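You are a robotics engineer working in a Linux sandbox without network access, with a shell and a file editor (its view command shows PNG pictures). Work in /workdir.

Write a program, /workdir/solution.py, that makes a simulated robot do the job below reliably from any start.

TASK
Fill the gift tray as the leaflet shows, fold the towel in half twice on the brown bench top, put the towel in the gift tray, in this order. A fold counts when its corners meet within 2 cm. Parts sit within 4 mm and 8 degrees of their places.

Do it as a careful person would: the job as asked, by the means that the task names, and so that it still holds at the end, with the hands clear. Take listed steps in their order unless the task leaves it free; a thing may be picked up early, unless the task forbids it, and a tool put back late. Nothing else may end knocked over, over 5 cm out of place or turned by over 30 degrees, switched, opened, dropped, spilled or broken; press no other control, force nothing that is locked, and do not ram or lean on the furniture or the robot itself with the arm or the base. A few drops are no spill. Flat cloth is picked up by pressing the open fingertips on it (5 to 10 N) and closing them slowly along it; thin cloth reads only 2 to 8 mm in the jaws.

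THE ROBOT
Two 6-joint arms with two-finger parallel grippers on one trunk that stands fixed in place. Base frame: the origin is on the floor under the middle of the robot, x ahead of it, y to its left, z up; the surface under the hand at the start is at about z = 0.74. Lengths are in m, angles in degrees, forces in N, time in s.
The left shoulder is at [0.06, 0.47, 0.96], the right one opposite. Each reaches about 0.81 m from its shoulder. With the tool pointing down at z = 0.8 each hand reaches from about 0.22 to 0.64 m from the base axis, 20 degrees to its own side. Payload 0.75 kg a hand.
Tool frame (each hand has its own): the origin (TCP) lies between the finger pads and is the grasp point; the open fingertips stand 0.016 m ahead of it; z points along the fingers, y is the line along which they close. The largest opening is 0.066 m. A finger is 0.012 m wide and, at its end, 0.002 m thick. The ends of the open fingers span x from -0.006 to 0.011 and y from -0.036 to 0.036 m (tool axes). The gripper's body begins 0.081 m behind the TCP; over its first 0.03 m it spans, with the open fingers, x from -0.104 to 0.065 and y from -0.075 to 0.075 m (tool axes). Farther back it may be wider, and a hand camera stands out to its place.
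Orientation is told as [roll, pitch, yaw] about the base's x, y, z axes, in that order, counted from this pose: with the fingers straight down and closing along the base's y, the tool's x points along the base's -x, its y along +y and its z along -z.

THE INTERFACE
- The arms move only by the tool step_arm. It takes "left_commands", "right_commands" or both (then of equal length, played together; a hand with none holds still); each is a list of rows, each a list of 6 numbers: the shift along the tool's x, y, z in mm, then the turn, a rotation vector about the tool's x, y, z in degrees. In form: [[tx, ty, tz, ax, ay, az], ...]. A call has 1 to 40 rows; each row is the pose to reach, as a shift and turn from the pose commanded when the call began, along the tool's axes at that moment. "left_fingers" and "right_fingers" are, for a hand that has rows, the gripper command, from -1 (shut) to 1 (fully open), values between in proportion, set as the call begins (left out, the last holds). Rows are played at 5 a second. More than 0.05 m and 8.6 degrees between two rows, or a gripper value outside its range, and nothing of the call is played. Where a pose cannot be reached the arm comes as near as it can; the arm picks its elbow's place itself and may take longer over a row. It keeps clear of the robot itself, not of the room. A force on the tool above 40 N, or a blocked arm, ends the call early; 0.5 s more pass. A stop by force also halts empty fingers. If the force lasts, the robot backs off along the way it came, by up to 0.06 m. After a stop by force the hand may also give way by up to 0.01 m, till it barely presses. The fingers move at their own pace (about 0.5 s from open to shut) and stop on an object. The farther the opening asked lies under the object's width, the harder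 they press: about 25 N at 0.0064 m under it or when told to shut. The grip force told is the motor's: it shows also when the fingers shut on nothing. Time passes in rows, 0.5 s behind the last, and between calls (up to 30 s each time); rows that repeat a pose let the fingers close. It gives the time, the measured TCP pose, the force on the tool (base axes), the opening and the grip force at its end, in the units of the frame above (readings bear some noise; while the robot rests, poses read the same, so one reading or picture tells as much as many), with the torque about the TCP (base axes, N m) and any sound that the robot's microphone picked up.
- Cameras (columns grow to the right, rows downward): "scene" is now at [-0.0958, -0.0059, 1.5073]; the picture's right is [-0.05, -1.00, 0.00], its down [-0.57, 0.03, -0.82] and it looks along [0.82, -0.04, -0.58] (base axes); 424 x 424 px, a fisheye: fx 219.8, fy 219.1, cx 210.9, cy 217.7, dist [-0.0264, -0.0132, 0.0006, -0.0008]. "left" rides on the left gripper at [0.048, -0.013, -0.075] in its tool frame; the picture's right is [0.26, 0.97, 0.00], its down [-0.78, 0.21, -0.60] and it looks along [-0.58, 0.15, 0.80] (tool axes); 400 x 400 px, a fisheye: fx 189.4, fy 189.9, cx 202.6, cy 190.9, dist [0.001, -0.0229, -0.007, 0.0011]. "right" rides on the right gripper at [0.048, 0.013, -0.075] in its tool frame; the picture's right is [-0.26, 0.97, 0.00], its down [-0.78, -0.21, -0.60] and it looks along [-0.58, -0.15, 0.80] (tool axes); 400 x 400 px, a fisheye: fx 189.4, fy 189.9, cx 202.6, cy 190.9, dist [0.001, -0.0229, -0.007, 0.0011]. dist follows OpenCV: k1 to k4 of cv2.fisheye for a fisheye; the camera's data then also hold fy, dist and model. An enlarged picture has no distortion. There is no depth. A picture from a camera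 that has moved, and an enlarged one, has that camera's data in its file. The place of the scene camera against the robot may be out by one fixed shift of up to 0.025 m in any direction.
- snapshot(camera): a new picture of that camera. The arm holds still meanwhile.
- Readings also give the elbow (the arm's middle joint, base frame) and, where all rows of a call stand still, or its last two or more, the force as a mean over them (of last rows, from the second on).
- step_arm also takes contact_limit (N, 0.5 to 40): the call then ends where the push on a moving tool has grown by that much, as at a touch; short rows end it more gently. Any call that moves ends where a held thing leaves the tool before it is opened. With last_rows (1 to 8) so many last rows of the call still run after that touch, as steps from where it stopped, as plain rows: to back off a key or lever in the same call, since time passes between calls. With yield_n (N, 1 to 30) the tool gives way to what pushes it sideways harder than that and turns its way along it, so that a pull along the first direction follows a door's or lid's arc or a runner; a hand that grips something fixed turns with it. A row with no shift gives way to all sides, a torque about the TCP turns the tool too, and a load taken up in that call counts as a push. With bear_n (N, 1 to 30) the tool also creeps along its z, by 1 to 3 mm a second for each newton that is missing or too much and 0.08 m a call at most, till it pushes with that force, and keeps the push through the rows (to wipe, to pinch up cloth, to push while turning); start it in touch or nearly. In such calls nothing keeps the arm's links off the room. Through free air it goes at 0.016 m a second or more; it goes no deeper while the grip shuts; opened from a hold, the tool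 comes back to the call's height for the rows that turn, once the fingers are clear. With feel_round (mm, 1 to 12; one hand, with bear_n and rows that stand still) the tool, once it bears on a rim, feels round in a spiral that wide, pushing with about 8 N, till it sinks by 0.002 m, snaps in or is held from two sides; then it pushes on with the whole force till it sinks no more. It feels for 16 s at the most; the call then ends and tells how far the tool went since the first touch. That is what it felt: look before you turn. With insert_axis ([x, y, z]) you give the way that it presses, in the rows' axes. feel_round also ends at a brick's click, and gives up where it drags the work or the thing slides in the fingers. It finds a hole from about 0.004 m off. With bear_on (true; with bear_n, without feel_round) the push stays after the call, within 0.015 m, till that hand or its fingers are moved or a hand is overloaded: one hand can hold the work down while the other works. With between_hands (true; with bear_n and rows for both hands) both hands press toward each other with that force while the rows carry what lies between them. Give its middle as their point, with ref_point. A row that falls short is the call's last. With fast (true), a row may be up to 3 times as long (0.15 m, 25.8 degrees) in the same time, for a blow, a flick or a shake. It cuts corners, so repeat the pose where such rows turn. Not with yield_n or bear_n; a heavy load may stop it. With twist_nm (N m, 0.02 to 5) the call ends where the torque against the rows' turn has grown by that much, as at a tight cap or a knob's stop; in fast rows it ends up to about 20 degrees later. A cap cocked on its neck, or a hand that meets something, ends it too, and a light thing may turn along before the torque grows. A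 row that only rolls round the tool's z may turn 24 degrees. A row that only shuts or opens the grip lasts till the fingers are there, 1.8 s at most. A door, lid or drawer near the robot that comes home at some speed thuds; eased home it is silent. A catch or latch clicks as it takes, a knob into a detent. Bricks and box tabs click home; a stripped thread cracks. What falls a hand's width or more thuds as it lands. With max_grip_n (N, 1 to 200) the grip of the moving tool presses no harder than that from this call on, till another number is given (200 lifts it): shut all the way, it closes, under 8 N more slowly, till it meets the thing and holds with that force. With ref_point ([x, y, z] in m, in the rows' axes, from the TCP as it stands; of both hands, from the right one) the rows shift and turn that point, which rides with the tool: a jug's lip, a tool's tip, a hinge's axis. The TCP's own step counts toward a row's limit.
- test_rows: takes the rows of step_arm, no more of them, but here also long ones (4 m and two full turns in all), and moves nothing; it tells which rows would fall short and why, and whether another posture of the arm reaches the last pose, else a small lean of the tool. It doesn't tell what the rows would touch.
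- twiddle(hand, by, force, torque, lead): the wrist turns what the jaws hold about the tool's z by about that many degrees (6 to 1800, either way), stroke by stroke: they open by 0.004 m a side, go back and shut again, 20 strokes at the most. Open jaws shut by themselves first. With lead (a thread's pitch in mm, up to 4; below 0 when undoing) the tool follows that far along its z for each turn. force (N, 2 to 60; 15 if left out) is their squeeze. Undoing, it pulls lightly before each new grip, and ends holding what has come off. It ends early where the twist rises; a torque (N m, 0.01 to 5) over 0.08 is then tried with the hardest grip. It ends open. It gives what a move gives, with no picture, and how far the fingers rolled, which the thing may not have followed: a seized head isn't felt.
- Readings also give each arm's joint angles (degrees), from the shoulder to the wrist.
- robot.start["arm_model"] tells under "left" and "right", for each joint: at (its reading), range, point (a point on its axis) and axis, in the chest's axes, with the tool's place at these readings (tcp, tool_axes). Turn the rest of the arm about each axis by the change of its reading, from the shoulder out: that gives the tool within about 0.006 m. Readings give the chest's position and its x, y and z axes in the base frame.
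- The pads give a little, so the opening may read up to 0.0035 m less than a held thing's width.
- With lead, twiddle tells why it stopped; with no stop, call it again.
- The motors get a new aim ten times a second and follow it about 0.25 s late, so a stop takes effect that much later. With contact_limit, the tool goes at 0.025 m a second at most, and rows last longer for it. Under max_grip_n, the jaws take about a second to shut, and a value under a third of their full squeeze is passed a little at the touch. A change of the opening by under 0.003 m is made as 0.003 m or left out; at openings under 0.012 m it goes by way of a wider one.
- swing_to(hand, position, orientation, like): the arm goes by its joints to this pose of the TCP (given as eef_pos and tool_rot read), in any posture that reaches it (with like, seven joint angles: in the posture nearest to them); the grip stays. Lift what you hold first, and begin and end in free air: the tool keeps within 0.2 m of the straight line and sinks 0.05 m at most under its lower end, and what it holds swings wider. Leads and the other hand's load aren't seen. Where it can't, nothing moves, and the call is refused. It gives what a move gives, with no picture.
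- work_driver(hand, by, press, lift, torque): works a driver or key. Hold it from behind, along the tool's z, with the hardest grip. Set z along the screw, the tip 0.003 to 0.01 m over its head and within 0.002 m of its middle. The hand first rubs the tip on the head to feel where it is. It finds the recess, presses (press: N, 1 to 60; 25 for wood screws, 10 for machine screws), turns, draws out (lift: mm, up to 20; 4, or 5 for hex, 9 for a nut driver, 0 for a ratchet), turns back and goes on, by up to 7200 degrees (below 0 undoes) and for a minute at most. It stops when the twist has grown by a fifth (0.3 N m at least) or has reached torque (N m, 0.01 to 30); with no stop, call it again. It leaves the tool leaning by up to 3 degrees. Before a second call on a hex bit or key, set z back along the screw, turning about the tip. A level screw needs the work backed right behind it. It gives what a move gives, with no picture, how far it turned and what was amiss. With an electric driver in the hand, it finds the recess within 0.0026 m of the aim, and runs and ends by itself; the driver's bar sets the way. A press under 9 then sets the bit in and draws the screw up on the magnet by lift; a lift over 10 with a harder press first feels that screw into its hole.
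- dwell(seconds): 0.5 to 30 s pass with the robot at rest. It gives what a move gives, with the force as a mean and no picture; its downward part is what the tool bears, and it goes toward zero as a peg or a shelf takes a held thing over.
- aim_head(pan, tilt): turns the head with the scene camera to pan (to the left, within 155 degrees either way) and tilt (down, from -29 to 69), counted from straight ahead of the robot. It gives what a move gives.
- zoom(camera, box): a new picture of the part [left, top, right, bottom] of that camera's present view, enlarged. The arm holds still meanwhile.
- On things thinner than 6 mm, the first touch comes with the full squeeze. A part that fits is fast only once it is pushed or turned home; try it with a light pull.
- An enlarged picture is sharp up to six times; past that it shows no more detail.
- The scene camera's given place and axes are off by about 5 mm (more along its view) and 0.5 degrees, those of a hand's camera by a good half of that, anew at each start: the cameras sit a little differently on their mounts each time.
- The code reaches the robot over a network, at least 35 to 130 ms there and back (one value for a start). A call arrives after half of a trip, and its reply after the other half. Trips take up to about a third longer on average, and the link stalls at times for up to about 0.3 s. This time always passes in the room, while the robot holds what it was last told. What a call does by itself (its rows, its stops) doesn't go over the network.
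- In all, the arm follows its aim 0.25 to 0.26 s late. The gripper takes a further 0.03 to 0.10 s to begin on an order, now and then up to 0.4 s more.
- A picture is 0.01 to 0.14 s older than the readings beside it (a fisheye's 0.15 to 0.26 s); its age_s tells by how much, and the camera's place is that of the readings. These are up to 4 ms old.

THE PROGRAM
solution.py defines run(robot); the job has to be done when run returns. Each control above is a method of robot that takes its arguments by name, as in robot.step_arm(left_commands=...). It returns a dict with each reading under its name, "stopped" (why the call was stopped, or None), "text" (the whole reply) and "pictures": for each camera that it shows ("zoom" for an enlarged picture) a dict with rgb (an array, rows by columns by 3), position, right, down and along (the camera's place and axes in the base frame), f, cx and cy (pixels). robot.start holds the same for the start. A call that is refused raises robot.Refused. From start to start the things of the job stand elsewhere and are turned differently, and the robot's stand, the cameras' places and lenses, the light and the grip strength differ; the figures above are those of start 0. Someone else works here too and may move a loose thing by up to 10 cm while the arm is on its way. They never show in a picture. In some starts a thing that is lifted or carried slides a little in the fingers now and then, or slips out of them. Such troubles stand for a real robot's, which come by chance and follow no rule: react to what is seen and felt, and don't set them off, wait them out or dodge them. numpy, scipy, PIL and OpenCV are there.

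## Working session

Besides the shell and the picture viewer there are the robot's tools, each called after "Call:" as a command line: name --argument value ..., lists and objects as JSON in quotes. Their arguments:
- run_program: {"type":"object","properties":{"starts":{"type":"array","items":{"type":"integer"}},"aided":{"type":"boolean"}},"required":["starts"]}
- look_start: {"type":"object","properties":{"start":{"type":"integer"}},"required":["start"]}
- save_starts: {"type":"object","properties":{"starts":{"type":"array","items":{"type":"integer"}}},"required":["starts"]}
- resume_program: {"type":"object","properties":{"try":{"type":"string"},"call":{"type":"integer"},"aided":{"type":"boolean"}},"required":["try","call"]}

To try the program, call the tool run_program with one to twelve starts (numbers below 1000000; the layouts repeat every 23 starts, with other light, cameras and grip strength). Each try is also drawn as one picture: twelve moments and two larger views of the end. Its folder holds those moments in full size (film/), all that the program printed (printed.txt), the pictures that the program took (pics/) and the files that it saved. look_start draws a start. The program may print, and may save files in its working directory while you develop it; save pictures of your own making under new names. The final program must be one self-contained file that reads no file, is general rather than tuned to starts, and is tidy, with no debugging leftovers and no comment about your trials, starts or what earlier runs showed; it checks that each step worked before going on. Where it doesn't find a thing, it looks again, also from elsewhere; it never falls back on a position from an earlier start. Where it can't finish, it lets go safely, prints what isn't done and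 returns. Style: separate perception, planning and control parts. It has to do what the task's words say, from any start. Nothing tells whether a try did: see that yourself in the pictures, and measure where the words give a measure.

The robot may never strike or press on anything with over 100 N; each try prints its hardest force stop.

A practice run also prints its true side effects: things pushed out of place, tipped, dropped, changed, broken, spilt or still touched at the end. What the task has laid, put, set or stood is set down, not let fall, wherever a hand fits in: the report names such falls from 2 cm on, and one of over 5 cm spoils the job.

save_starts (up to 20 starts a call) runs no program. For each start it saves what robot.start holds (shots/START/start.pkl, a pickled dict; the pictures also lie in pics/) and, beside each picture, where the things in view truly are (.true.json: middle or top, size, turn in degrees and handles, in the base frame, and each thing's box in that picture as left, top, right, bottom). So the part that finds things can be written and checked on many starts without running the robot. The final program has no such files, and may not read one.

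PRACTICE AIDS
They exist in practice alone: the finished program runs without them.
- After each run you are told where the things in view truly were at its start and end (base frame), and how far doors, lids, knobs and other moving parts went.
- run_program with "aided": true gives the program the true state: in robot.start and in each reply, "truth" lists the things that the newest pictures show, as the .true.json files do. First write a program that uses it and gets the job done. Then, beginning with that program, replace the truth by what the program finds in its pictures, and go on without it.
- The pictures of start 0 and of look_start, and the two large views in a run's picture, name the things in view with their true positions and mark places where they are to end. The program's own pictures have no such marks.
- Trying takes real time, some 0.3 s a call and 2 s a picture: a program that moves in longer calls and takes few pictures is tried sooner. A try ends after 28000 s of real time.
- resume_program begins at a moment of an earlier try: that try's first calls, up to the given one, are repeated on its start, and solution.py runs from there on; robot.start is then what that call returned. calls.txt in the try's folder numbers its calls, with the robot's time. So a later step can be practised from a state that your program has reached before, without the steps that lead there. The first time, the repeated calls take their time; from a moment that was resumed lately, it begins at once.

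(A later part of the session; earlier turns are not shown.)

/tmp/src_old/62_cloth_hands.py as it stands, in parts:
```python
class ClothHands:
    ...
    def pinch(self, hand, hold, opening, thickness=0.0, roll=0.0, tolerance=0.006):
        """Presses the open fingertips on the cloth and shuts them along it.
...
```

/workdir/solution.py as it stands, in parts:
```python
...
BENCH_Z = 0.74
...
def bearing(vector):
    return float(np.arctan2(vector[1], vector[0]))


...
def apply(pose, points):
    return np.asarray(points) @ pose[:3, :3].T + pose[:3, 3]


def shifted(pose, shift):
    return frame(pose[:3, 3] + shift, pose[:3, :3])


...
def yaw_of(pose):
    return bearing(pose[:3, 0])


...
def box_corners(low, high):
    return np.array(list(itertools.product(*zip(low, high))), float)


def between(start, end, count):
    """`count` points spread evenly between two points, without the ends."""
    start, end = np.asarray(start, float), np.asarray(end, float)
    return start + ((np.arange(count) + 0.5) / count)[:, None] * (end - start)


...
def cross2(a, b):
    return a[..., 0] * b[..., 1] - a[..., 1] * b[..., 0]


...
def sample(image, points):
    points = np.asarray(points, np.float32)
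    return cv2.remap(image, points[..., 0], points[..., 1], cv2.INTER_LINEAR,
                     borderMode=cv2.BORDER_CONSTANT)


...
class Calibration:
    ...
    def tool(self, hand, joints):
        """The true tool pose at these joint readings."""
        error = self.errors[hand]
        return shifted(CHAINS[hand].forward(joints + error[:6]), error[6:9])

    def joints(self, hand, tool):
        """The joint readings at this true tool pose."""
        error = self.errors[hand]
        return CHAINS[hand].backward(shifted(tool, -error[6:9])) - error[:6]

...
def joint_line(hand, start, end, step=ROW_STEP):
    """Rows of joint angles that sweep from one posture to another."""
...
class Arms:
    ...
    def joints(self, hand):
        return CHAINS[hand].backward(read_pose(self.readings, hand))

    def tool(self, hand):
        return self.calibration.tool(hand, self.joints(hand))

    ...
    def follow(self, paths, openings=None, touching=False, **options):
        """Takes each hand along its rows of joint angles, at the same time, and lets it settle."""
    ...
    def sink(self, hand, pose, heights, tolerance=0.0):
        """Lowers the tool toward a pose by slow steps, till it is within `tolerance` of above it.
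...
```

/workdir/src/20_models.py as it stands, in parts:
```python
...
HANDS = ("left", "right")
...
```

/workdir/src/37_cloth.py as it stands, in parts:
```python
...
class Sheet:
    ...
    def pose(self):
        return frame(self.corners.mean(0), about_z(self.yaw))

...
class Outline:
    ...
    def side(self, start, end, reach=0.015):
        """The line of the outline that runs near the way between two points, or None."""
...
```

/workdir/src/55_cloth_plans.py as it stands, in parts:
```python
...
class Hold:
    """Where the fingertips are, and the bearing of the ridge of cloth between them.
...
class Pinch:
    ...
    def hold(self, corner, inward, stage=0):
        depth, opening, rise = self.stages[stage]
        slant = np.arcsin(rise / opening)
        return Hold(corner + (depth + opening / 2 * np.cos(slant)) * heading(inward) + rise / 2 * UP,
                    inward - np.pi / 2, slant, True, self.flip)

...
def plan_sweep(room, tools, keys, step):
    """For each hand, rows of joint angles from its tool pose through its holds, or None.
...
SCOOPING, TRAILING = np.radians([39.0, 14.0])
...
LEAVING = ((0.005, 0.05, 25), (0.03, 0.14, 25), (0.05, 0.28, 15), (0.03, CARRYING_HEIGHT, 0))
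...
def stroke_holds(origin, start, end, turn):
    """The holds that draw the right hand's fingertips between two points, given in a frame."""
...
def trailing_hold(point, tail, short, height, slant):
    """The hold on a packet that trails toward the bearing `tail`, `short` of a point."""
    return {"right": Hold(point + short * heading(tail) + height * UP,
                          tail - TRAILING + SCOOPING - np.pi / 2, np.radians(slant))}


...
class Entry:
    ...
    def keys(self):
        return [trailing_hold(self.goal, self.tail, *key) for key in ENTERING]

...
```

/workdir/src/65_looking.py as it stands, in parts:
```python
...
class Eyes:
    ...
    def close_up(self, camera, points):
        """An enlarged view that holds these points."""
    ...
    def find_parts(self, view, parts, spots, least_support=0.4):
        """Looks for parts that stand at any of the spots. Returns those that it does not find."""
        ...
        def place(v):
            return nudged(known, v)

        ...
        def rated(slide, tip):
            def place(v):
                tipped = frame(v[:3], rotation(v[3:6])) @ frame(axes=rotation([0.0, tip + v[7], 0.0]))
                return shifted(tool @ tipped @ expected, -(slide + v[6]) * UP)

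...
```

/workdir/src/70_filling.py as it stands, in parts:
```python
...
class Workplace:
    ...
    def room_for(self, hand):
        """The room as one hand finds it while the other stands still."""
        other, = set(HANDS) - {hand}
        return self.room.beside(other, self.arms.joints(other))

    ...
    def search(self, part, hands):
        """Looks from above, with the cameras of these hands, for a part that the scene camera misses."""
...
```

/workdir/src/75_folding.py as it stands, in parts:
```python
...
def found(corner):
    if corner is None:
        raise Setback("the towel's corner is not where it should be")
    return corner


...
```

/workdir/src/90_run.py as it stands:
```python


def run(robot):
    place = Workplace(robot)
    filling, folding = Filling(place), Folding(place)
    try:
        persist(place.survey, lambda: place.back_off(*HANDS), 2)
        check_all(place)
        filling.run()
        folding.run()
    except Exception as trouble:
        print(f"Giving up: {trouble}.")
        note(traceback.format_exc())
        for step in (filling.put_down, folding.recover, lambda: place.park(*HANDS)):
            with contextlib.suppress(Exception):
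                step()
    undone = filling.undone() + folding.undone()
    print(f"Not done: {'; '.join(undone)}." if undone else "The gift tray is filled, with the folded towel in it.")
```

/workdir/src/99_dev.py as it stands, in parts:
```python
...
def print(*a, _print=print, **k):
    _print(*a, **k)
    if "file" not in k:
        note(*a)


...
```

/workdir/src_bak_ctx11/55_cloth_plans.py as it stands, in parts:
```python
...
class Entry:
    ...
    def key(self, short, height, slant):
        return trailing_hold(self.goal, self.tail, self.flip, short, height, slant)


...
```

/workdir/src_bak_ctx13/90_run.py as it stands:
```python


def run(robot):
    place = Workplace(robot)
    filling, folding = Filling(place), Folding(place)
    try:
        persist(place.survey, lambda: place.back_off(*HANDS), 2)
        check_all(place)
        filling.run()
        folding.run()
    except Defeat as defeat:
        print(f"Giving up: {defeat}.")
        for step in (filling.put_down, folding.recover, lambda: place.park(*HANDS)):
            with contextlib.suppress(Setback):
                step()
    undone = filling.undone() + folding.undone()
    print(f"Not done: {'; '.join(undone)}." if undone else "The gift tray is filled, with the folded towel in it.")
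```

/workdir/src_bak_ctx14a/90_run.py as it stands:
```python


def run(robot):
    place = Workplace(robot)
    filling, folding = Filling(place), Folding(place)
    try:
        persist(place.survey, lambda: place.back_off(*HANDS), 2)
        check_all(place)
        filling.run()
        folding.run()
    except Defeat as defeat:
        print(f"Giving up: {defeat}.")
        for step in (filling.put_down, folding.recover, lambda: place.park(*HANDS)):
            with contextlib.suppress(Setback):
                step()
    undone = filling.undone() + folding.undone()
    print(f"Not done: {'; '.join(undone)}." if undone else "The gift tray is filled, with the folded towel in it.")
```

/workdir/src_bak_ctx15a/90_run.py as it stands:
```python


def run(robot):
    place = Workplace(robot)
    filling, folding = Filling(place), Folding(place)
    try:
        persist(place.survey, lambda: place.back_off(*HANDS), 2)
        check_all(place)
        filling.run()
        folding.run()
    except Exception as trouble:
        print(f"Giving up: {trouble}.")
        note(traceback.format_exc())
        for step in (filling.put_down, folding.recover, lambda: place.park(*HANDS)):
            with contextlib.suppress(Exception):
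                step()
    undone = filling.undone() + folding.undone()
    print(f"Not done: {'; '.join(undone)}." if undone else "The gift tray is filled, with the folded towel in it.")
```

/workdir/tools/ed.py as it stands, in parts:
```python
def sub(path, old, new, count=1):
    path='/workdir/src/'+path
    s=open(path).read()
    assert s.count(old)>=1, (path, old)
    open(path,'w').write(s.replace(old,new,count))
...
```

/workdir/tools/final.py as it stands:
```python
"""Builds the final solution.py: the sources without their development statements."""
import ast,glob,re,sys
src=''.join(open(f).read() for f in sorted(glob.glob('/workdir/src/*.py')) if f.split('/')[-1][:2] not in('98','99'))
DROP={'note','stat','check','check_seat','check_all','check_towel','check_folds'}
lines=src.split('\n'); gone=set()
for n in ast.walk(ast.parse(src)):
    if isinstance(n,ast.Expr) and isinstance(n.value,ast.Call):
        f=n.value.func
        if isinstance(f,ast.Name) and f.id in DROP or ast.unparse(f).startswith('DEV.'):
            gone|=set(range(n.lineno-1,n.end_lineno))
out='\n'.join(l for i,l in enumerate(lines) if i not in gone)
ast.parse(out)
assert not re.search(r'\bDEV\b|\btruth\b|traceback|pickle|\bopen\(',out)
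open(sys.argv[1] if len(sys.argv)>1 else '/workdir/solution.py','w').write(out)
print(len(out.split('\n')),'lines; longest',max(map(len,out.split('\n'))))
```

```bash
cd /workdir && python3 tools/final.py && python3 tools/lint.py; awk 'length>110 {print FILENAME": "FNR": "$0}' src/[0-8]*.py src/90_run.py; grep -n "def contrast" -A22 src/*.py | head -50
```

```text
3077 lines; longest 120
unused globals ['Chain', 'run']
unused methods []
unused local contrast {'b'}
unread attributes set()
unread class constants set()
src/20_models.py: 245:                 points = between(middle - way * size, middle + way * size, int(2 * size[axis] / spacing))[1:-1]
src/20_models.py: 246:                 found.append((points, *(np.broadcast_to(v, points.shape) for v in (way, -faces[np.argmin(ahead)])),
src/37_cloth.py: 22:         return self.point + self.way * cross2(other.point - self.point, other.way) / cross2(self.way, other.way)
src/37_cloth.py: 171:         sides = [self.side(point + 0.08 * coming, point, doubt), self.side(point, point + 0.08 * going, doubt)]
src/37_cloth.py: 195:             ends = [(each.point, (each.index - first.index) % len(ahead), 0.03 * each.skew) for each in corners]
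src/55_cloth_plans.py: 328:     for yaw, y, x in itertools.product(np.radians([58, 50, 66, 42]), (0.04, 0.06, 0.02, 0.08, 0.1), (0.0, 0.02)):
src/55_cloth_plans.py: 378:         return stroke_holds(self.corner, [0.045 + length / 4, 0.06 + length, 0.018], [0.045, 0.06, 0.018], -51)
src/55_cloth_plans.py: 382:         return [{"right": Hold(apply(self.corner, [0.045, aside, 0.10]), yaw_of(self.corner) + np.radians(turn))}
src/62_cloth_hands.py: 48:             self.arms.sink(hand, shifted(aim, outside), (0.022 + pinch.thickness, 0.007 + pinch.thickness / 2))
src/62_cloth_hands.py: 53:             note("  pressed", hand, 1000 * drift, 1000 * (self.tips(hand) - hold.point), "tilt", np.degrees(np.arccos(-pose[2, 2])), "reach", np.degrees(self.room.reach(hand, pose)))
src/62_cloth_hands.py: 86:         paths = plan_sweep(self.room_for(keys[0]), {hand: self.arms.tool(hand) for hand in keys[0]}, keys, step)
src/62_cloth_hands.py: 90:         note("  at", [(round(np.degrees(min(map(CHAINS[h].margin, paths[h])))), self.arms.opening(h), (1000 * (self.tips(h) - [0, 0, BENCH_Z])).round().astype(int).tolist()) for h in paths])
src/62_cloth_hands.py: 144:             point = [max(x, self.room.bench_edge + 0.05), max(y, -0.02) if hand == "left" else y, BENCH_Z + 0.03]
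src/65_looking.py: 189:             DEV.setdefault("cands", []).append((slide + fit.values[6], tip + fit.values[7], fit.support, colour_share(view, part, fit.pose)))
src/65_looking.py: 194:             options += [rated(*each) for each in itertools.product((0.0, 0.008), (-0.36, -0.22, -0.1, 0.1, 0.22, 0.36))]
src/65_looking.py: 196:         note("held", part.name, [(f.matched, f.expected) for _, _, f in options[:4 if measured else 6]], round(moved, 3), best.support, 1000 * best.values)
src/70_filling.py: 126:                 view = self.eyes.close_up("scene", middle + box_corners([-0.24, -0.23, 0], [0.24, 0.23, 0.08]))
src/70_filling.py: 192:                 self.place.search(part, [hand for hand in HANDS if self.held is None or hand != self.plan.hand])
src/70_filling.py: 232:         note("PLAN", self.plan.part.name, self.plan.hand, self.plan.final, self.plan.cost, np.degrees(np.arccos(-self.plan.grip[2, 2])))
src/75_folding.py: 37:         note("hem", [(h.start[:2] * 1000, h.end[:2] * 1000, round(h.length, 3), round(np.degrees(h.facing))) for h in hems])
src/75_folding.py: 49:         note("corner", camera, point[:2] * 1000, round(np.degrees(inward)), [(c.point[:2] * 1000, round(np.degrees(c.inward)), round(np.degrees(c.skew))) for c in corners])
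src/75_folding.py: 87:         note("hems", [(h.start[:2] * 1000, h.end[:2] * 1000, round(h.length, 3), round(np.degrees(h.facing))) for h in hems])
src/75_folding.py: 129:             note("site", site[:2, 3] * 1000, np.degrees(yaw_of(site)), "cost", cost, site_cost(self.room, site))
src/75_folding.py: 210:         leaving = [trailing_hold(np.r_[hold.point[:2], BENCH_Z], packet.yaw + TRAILING, *key) for key in LEAVING]
src/75_folding.py: 214:         self.arms.follow({"right": joint_line("right", self.arms.joints("right"), self.room.calibration.joints(
src/75_folding.py: 234:             note("  fold ", gap, "true", (1000 * apply(inverse(entry.corner), np.array(DEV["truth"]["towel"]["own_corners"])[DEV.get("order", [0, 1, 2, 3])])).round().astype(int).tolist() if DEV["truth"].get("towel") else "")
src/75_folding.py: 259:             note("SHAPE", self.folds, round(outline.area, 4), sheet and (sheet.corners[:, :2].ravel() * 1000, sheet.sides * 1000, round(np.degrees(sheet.yaw))))
src/75_folding.py: 276:                 note("cost", square_cost(self.room, sheet), square_cost(self.room, square_at(goal)), 1000 * difference(sheet.pose, goal))
src/90_run.py: 18:     print(f"Not done: {'; '.join(undone)}." if undone else "The gift tray is filled, with the folded towel in it.")
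src/20_models.py:187:    def contrast(self, view, lines, kind, trust=0.0):
src/20_models.py-188-        """How much each step along the search lines (outside to inside) looks like the edge.
src/20_models.py-189-
src/20_models.py-190-        With `trust`, edges count a little even where the colour is not the part's.
src/20_models.py-191-        """
src/20_models.py-192-        light = sample(view.light, lines)
src/20_models.py-193-        change = np.gradient(light, axis=1) / (0.15 + light.mean(1, keepdims=True))
src/20_models.py-194-        own = sample(view.colour(self.colour), lines)
src/20_models.py-195-        inner, outer = (running_mean(own, offset) for offset in (5, -5))
src/20_models.py-196-        outer *= kind[:, None] == self.OUTLINE
src/20_models.py-197-        return np.linalg.norm(change, axis=2) * np.maximum(inner, trust) * (1.0 - 0.8 * outer)
src/20_models.py-198-
src/20_models.py-199-    def distance(self, points):
src/20_models.py-200-        """Distance of points (in the part's frame) from its surface, below 0 inside."""
src/20_models.py-201-        if self.round:
src/20_models.py-202-            radial = np.hypot(points[..., 0], points[..., 1])
src/20_models.py-203-            return np.min([slab_distance(np.stack(
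src/20_models.py-204-                [radial - np.interp(points[..., 2], *piece.T), piece[0, 0] - points[..., 2],
src/20_models.py-205-                 points[..., 2] - piece[-1, 0]], -1)) for piece in self.profile], axis=0)
src/20_models.py-206-        return slab_distance(np.abs(points - self.middle) - [*self.half, self.height / 2])
src/20_models.py-207-
src/20_models.py-208-
src/20_models.py-209-# In the leaflet's order, each with its pocket's place along the tray's row and the heights at
--
src/20_models.py:383:    def contrast(self, view, lines, kind):
src/20_models.py-384-        r, g, b = np.moveaxis(sample(view.light, lines), 2, 0)
src/20_models.py-385-        kind = kind[:, None]
src/20_models.py-386-        signal = np.select([kind == self.TOP, kind == self.SHELL], [g, 0.4 * r - 1.6 * g], 0.5 * r)
src/20_models.py-387-        signal = signal / (0.3 + np.mean(0.3 * r + g, axis=1, keepdims=True))
src/20_models.py-388-        signal = np.where(kind == self.FOOT, 2 * r / (r + 3 * g + 0.02), signal)
src/20_models.py-389-        own = np.where(kind == self.TOP, sample(view.colour("cream"), lines),
src/20_models.py-390-                       sample(view.colour("red"), lines))
src/20_models.py-391-        return 2 * np.gradient(signal, axis=1) * ramp(running_mean(own, 3), 0.1, 0.5)
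src/20_models.py-392-
src/20_models.py-393-    def distance(self, points):
src/20_models.py-394-        """Distance of points (in the tray's frame) from its walls, floor and row of pockets."""
src/20_models.py-395-        flat = np.abs(points[..., :2])
src/20_models.py-396-        outside = slab_distance(np.concatenate([flat - self.HALF,
src/20_models.py-397-                                                points[..., 2:] - self.HEIGHT], -1))
src/20_models.py-398-        walls = np.maximum(outside, (self.INNER - flat).min(-1))
src/20_models.py-399-        row = slab_distance(np.stack([points[..., 0] - self.ROW_FRONT,
src/20_models.py-400-                                      points[..., 2] - self.POCKET_TOP], -1))
src/20_models.py-401-        return np.minimum(walls, np.maximum(outside, np.minimum(row, points[..., 2] - self.FLOOR)))
src/20_models.py-402-
src/20_models.py-403-
src/20_models.py-404-TRAY = Tray()
```

```bash
cd /workdir && cat tools/ed.py; sed -n 240,250p src/20_models.py; echo ---; sed -n 19,24p src/37_cloth.py; echo ---; sed -n 168,173p src/37_cloth.py; echo ---; sed -n 192,198p src/37_cloth.py; echo ---; sed -n 324,332p src/55_cloth_plans.py; echo ---;  sed -n 375,386p src/55_cloth_plans.py; echo ---; sed -n 45,50p src/62_cloth_hands.py; echo ---; sed -n 84,88p src/62_cloth_hands.py; echo ---; sed -n 140,148p src/62_cloth_hands.py; echo ---; sed -n 192,195p src/65_looking.py; echo ---; sed -n 124,128p src/70_filling.py; echo ---; sed -n 189,194p src/70_filling.py; echo ---; sed -n 207,217p src/75_folding.py; echo ---; cat src/90_run.py
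```

```text
def sub(path, old, new, count=1):
    path='/workdir/src/'+path
    s=open(path).read()
    assert s.count(old)>=1, (path, old)
    open(path,'w').write(s.replace(old,new,count))
def span(path, a, b, new):
    path='/workdir/src/'+path
    s=open(path).read(); i=s.index(a); j=s.index(b,i) if b else len(s)
    open(path,'w').write(s[:i]+new+s[j:])
            faces = np.array([end * first, side * second])
            ahead = faces @ (eye - part.middle) - np.abs(faces) @ size
            if ahead.max() > 0.008:
                kind, spacing = (part.CREASE, 0.003) if ahead.min() > 0.0 else (part.OUTLINE, 0.002)
                middle = part.middle + faces.sum(0) * size
                points = between(middle - way * size, middle + way * size, int(2 * size[axis] / spacing))[1:-1]
                found.append((points, *(np.broadcast_to(v, points.shape) for v in (way, -faces[np.argmin(ahead)])),
                              np.full(len(points), kind)))
        return Edges(*map(np.concatenate, zip(*found))) if found else part.edges(eye)


---
        return np.cross(UP, self.way)

    def crossing(self, other):
        return self.point + self.way * cross2(other.point - self.point, other.way) / cross2(self.way, other.way)


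---
    def stacked_corner(self, point, inward, doubt):
        """Where the sides of a square corner near a point meet, whatever steps its layers make; or None."""
        coming, going = heading(inward + np.pi / 4), heading(inward - np.pi / 4)
        sides = [self.side(point + 0.08 * coming, point, doubt), self.side(point, point + 0.08 * going, doubt)]
        if any(side is None for side in sides) or cross2(sides[0].way, sides[1].way) < 0.9:
            return None
---
        found, corners = [], self.corners()
        for first in corners:
            ahead = np.roll(self.points, -first.index, axis=0)
            ends = [(each.point, (each.index - first.index) % len(ahead), 0.03 * each.skew) for each in corners]
            ends += [(point, 85, 0.04) for point in ahead[85:86] if not whole]
            for end, count, doubt in ends:
                hem = Hem(first.point, end)
---

def plan_square(room):
    """The pose in which the square is best folded again, or None."""
    best, least = None, np.inf
    for yaw, y, x in itertools.product(np.radians([58, 50, 66, 42]), (0.04, 0.06, 0.02, 0.08, 0.1), (0.0, 0.02)):
        pose = (frame([x + max(0.275, room.bench_edge + 0.025), y, BENCH_Z], about_z(yaw))
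                @ frame([SQUARE[0] / 2, -SQUARE[1] / 2, 0.0]))
        cost = square_cost(room, square_at(pose), least)
        if cost < least:
---

    def squaring_holds(self, length):
        """The stroke that draws the top layer toward the bay's side, which stops the layers below."""
        return stroke_holds(self.corner, [0.045 + length / 4, 0.06 + length, 0.018], [0.045, 0.06, 0.018], -51)

    def lookouts(self):
        """Holds from which the right hand's camera may see the packet's fold."""
        return [{"right": Hold(apply(self.corner, [0.045, aside, 0.10]), yaw_of(self.corner) + np.radians(turn))}
                for aside, turn in ((0.06, 0), (0.05, -25), (0.03, -51))]


def bay_excess(room, points):
---
        outside = -pinch.run_up * hold.inward
        self.arms.sink(hand, shifted(aim, outside), (0.04 + pinch.thickness,))
        for attempt in range(3):
            self.arms.sink(hand, shifted(aim, outside), (0.022 + pinch.thickness, 0.007 + pinch.thickness / 2))
            if pinch.run_up:
                self.arms.sink(hand, aim, (0.002,))
---
    def sweep(self, keys, step=0.015):
        """Takes the hands through their holds. Returns the rows of joint angles that they passed."""
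        paths = plan_sweep(self.room_for(keys[0]), {hand: self.arms.tool(hand) for hand in keys[0]}, keys, step)
        if paths is None:
            raise Setback("the hands cannot take the towel that way")
---
        """Lowers the hands to the bench, where they can take the corners up again."""
        key = {}
        for hand in hands:
            x, y, _ = self.tips(hand)
            point = [max(x, self.room.bench_edge + 0.05), max(y, -0.02) if hand == "left" else y, BENCH_Z + 0.03]
            key[hand] = Hold(np.array(point), bearing(self.arms.tool(hand)[:3, 1]) - np.pi / 2)
        self.sweep([key])
---
        options = [rated(slide, 0.0) for slide in (0.0, 0.005, 0.01, 0.016, 0.022, 0.028)]
        if max(options, key=lambda option: option[0])[2].support < 0.72:
            options += [rated(*each) for each in itertools.product((0.0, 0.008), (-0.36, -0.22, -0.1, 0.1, 0.22, 0.36))]
        _, moved, best = max(options, key=lambda option: option[0])
---
            if parts:
                middle = np.array([x, y, BENCH_Z])
                view = self.eyes.close_up("scene", middle + box_corners([-0.24, -0.23, 0], [0.24, 0.23, 0.08]))
                parts = self.eyes.find_parts(view, parts,
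                                             spots[np.abs(spots - middle).max(1) < 0.28])
---
            if self.eyes.is_seated(view, part):
                self.room.seat(part)
            else:
                self.place.search(part, [hand for hand in HANDS if self.held is None or hand != self.plan.hand])
        if self.held is not None:
            plan = plan_delivery(self.room, self.plan, self.eyes.free_spots())
---
            return self.hands.stroke(clearing_holds(packet))
        hold = self.hands.take("right", FOUR_LAYERS, *scoop_line(corner, packet.yaw))
        stat(self, "scooped", packet.yaw)
        leaving = [trailing_hold(np.r_[hold.point[:2], BENCH_Z], packet.yaw + TRAILING, *key) for key in LEAVING]
        self.hands.carry_stack({"right": hold}, leaving[:2], FOUR_LAYERS)
        stat(self, "lifted", packet.yaw)
        self.hands.carry(leaving[2:])
        self.arms.follow({"right": joint_line("right", self.arms.joints("right"), self.room.calibration.joints(
            "right", self.hands.pose("right", entry.keys[0]["right"])), 0.015)})
        self.hands.carry(entry.keys[1:2])
        stat(self, "carried", entry.tail - TRAILING)
---


def run(robot):
    place = Workplace(robot)
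    filling, folding = Filling(place), Folding(place)
    try:
        persist(place.survey, lambda: place.back_off(*HANDS), 2)
        check_all(place)
        filling.run()
        folding.run()
    except Exception as trouble:
        print(f"Giving up: {trouble}.")
        note(traceback.format_exc())
        for step in (filling.put_down, folding.recover, lambda: place.park(*HANDS)):
                step()
    undone = filling.undone() + folding.undone()
    print(f"Not done: {'; '.join(undone)}." if undone else "The gift tray is filled, with the folded towel in it.")
```

```bash
cd /workdir && cat > /tmp/e1.py <<'EOF'
exec(open('tools/ed.py').read())
sub('20_models.py','r, g, b = np.moveaxis(sample(view.light, lines), 2, 0)\n        kind = kind[:, None]','r, g, _ = np.moveaxis(sample(view.light, lines), 2, 0)\n        kind = kind[:, None]')
sub('20_models.py','''                points = between(middle - way * size, middle + way * size, int(2 * size[axis] / spacing))[1:-1]
                found.append((points, *(np.broadcast_to(v, points.shape) for v in (way, -faces[np.argmin(ahead)])),
                              np.full(len(points), kind)))
''','''                count = int(2 * size[axis] / spacing)
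                points = between(middle - way * size, middle + way * size, count)[1:-1]
                ways = [np.broadcast_to(each, points.shape) for each in (way, -faces[np.argmin(ahead)])]
                found.append((points, *ways, np.full(len(points), kind)))
''')
sub('37_cloth.py','''        return self.point + self.way * cross2(other.point - self.point, other.way) / cross2(self.way, other.way)
''','''        along = cross2(other.point - self.point, other.way) / cross2(self.way, other.way)
        return self.point + along * self.way
''')
sub('37_cloth.py','''        sides = [self.side(point + 0.08 * coming, point, doubt), self.side(point, point + 0.08 * going, doubt)]
''','''        sides = [self.side(point + 0.08 * coming, point, doubt),
                 self.side(point, point + 0.08 * going, doubt)]
''')
sub('37_cloth.py','''            ends = [(each.point, (each.index - first.index) % len(ahead), 0.03 * each.skew) for each in corners]
''','''            ends = [(each.point, (each.index - first.index) % len(ahead), 0.03 * each.skew)
                    for each in corners]
''')
sub('55_cloth_plans.py','''    for yaw, y, x in itertools.product(np.radians([58, 50, 66, 42]), (0.04, 0.06, 0.02, 0.08, 0.1), (0.0, 0.02)):
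''','''    yaws = np.radians([58, 50, 66, 42])
    for yaw, y, x in itertools.product(yaws, (0.04, 0.06, 0.02, 0.08, 0.1), (0.0, 0.02)):
''')
sub('55_cloth_plans.py','''        return stroke_holds(self.corner, [0.045 + length / 4, 0.06 + length, 0.018], [0.045, 0.06, 0.018], -51)
''','''        start = [0.045 + length / 4, 0.06 + length, 0.018]
        return stroke_holds(self.corner, start, [0.045, 0.06, 0.018], -51)
''')
sub('55_cloth_plans.py','''        return [{"right": Hold(apply(self.corner, [0.045, aside, 0.10]), yaw_of(self.corner) + np.radians(turn))}
''','''        yaw = yaw_of(self.corner)
        return [{"right": Hold(apply(self.corner, [0.045, aside, 0.10]), yaw + np.radians(turn))}
''')
sub('62_cloth_hands.py','''            self.arms.sink(hand, shifted(aim, outside), (0.022 + pinch.thickness, 0.007 + pinch.thickness / 2))
''','''            self.arms.sink(hand, shifted(aim, outside),
                           (0.022 + pinch.thickness, 0.007 + pinch.thickness / 2))
''')
sub('62_cloth_hands.py','''        paths = plan_sweep(self.room_for(keys[0]), {hand: self.arms.tool(hand) for hand in keys[0]}, keys, step)
''','''        tools = {hand: self.arms.tool(hand) for hand in keys[0]}
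        paths = plan_sweep(self.room_for(keys[0]), tools, keys, step)
''')
sub('62_cloth_hands.py','''            point = [max(x, self.room.bench_edge + 0.05), max(y, -0.02) if hand == "left" else y, BENCH_Z + 0.03]
            key[hand] = Hold(np.array(point), bearing(self.arms.tool(hand)[:3, 1]) - np.pi / 2)
''','''            x, y = max(x, self.room.bench_edge + 0.05), max(y, -0.02) if hand == "left" else y
            key[hand] = Hold(np.array([x, y, BENCH_Z + 0.03]), bearing(self.arms.tool(hand)[:3, 1]) - np.pi / 2)
''')
sub('65_looking.py','''            options += [rated(*each) for each in itertools.product((0.0, 0.008), (-0.36, -0.22, -0.1, 0.1, 0.22, 0.36))]
''','''            tips = (-0.36, -0.22, -0.1, 0.1, 0.22, 0.36)
            options += [rated(*each) for each in itertools.product((0.0, 0.008), tips)]
''')
sub('70_filling.py','''                view = self.eyes.close_up("scene", middle + box_corners([-0.24, -0.23, 0], [0.24, 0.23, 0.08]))
                parts = self.eyes.find_parts(view, parts,
                                             spots[np.abs(spots - middle).max(1) < 0.28])
''','''                patch = middle + box_corners([-0.24, -0.23, 0], [0.24, 0.23, 0.08])
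                view = self.eyes.close_up("scene", patch)
                parts = self.eyes.find_parts(view, parts, spots[np.abs(spots - middle).max(1) < 0.28])
''')
sub('70_filling.py','''                self.place.search(part, [hand for hand in HANDS if self.held is None or hand != self.plan.hand])
''','''                free = [hand for hand in HANDS if self.held is None or hand != self.plan.hand]
                self.place.search(part, free)
''')
sub('75_folding.py','''        leaving = [trailing_hold(np.r_[hold.point[:2], BENCH_Z], packet.yaw + TRAILING, *key) for key in LEAVING]
''','''        taken = np.r_[hold.point[:2], BENCH_Z]
        leaving = [trailing_hold(taken, packet.yaw + TRAILING, *key) for key in LEAVING]
''')
sub('75_folding.py','''        self.arms.follow({"right": joint_line("right", self.arms.joints("right"), self.room.calibration.joints(
            "right", self.hands.pose("right", entry.keys[0]["right"])), 0.015)})
''','''        over_bay = self.room.calibration.joints("right", self.hands.pose("right", entry.keys[0]["right"]))
        self.arms.follow({"right": joint_line("right", self.arms.joints("right"), over_bay, 0.015)})
''')
sub('90_run.py','''    print(f"Not done: {'; '.join(undone)}." if undone else "The gift tray is filled, with the folded towel in it.")
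''','''    if undone:
        print(f"Not done: {'; '.join(undone)}.")
    else:
        print("The gift tray is filled, with the folded towel in it.")
''')
EOF
python3 /tmp/e1.py && python3 tools/final.py && python3 tools/lint.py; awk 'length>110 {print FNR": "$0}' solution.py; python3 -c "import solution" && cp -r src src_bak_ctx16a && grep -n "tips\b" src/65_looking.py | head; grep -n "tools\b" src/62_cloth_hands.py; grep -n "taken" src/75_folding.py; grep -n "free\b" src/70_filling.py;  grep -n "patch\b" src/70_filling.py
```

```text
3092 lines; longest 112
unused globals ['Chain', 'run']
unused methods []
unread attributes set()
unread class constants set()
2281:             key[hand] = Hold(np.array([x, y, BENCH_Z + 0.03]), bearing(self.arms.tool(hand)[:3, 1]) - np.pi / 2)
194:            tips = (-0.36, -0.22, -0.1, 0.1, 0.22, 0.36)
195:            options += [rated(*each) for each in itertools.product((0.0, 0.008), tips)]
66:        for (before, pose), (_, opening, _) in zip(itertools.pairwise(poses), pinch.stages[1:]):
87:        tools = {hand: self.arms.tool(hand) for hand in keys[0]}
88:        paths = plan_sweep(self.room_for(keys[0]), tools, keys, step)
174:        taken = {hand: self.nip_square(hand, square) for hand in ("right", "left")}
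178:        self.hands.carry_stack(taken, [side_holds(square, span, *key) for key in RAISING], TWO_LAYERS)
210:        taken = np.r_[hold.point[:2], BENCH_Z]
211:        leaving = [trailing_hold(taken, packet.yaw + TRAILING, *key) for key in LEAVING]
192:                free = [hand for hand in HANDS if self.held is None or hand != self.plan.hand]
193:                self.place.search(part, free)
212:        """Stands what the hand still holds at a free spot."""
126:                patch = middle + box_corners([-0.24, -0.23, 0], [0.24, 0.23, 0.08])
127:                view = self.eyes.close_up("scene", patch)
```

```bash
cd /workdir && cat > /tmp/e2.py <<'EOF'
exec(open('tools/ed.py').read())
sub('62_cloth_hands.py','''            key[hand] = Hold(np.array([x, y, BENCH_Z + 0.03]), bearing(self.arms.tool(hand)[:3, 1]) - np.pi / 2)
''','''            yaw = bearing(self.arms.tool(hand)[:3, 1]) - np.pi / 2
            key[hand] = Hold(np.array([x, y, BENCH_Z + 0.03]), yaw)
''')
EOF
python3 /tmp/e2.py && python3 tools/final.py && python3 tools/lint.py; awk 'length>110 {print FNR": "$0}' solution.py; python3 -c "import solution"
```

```text
3093 lines; longest 110
unused globals ['Chain', 'run']
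unused methods []
unread attributes set()
unread class constants set()
```

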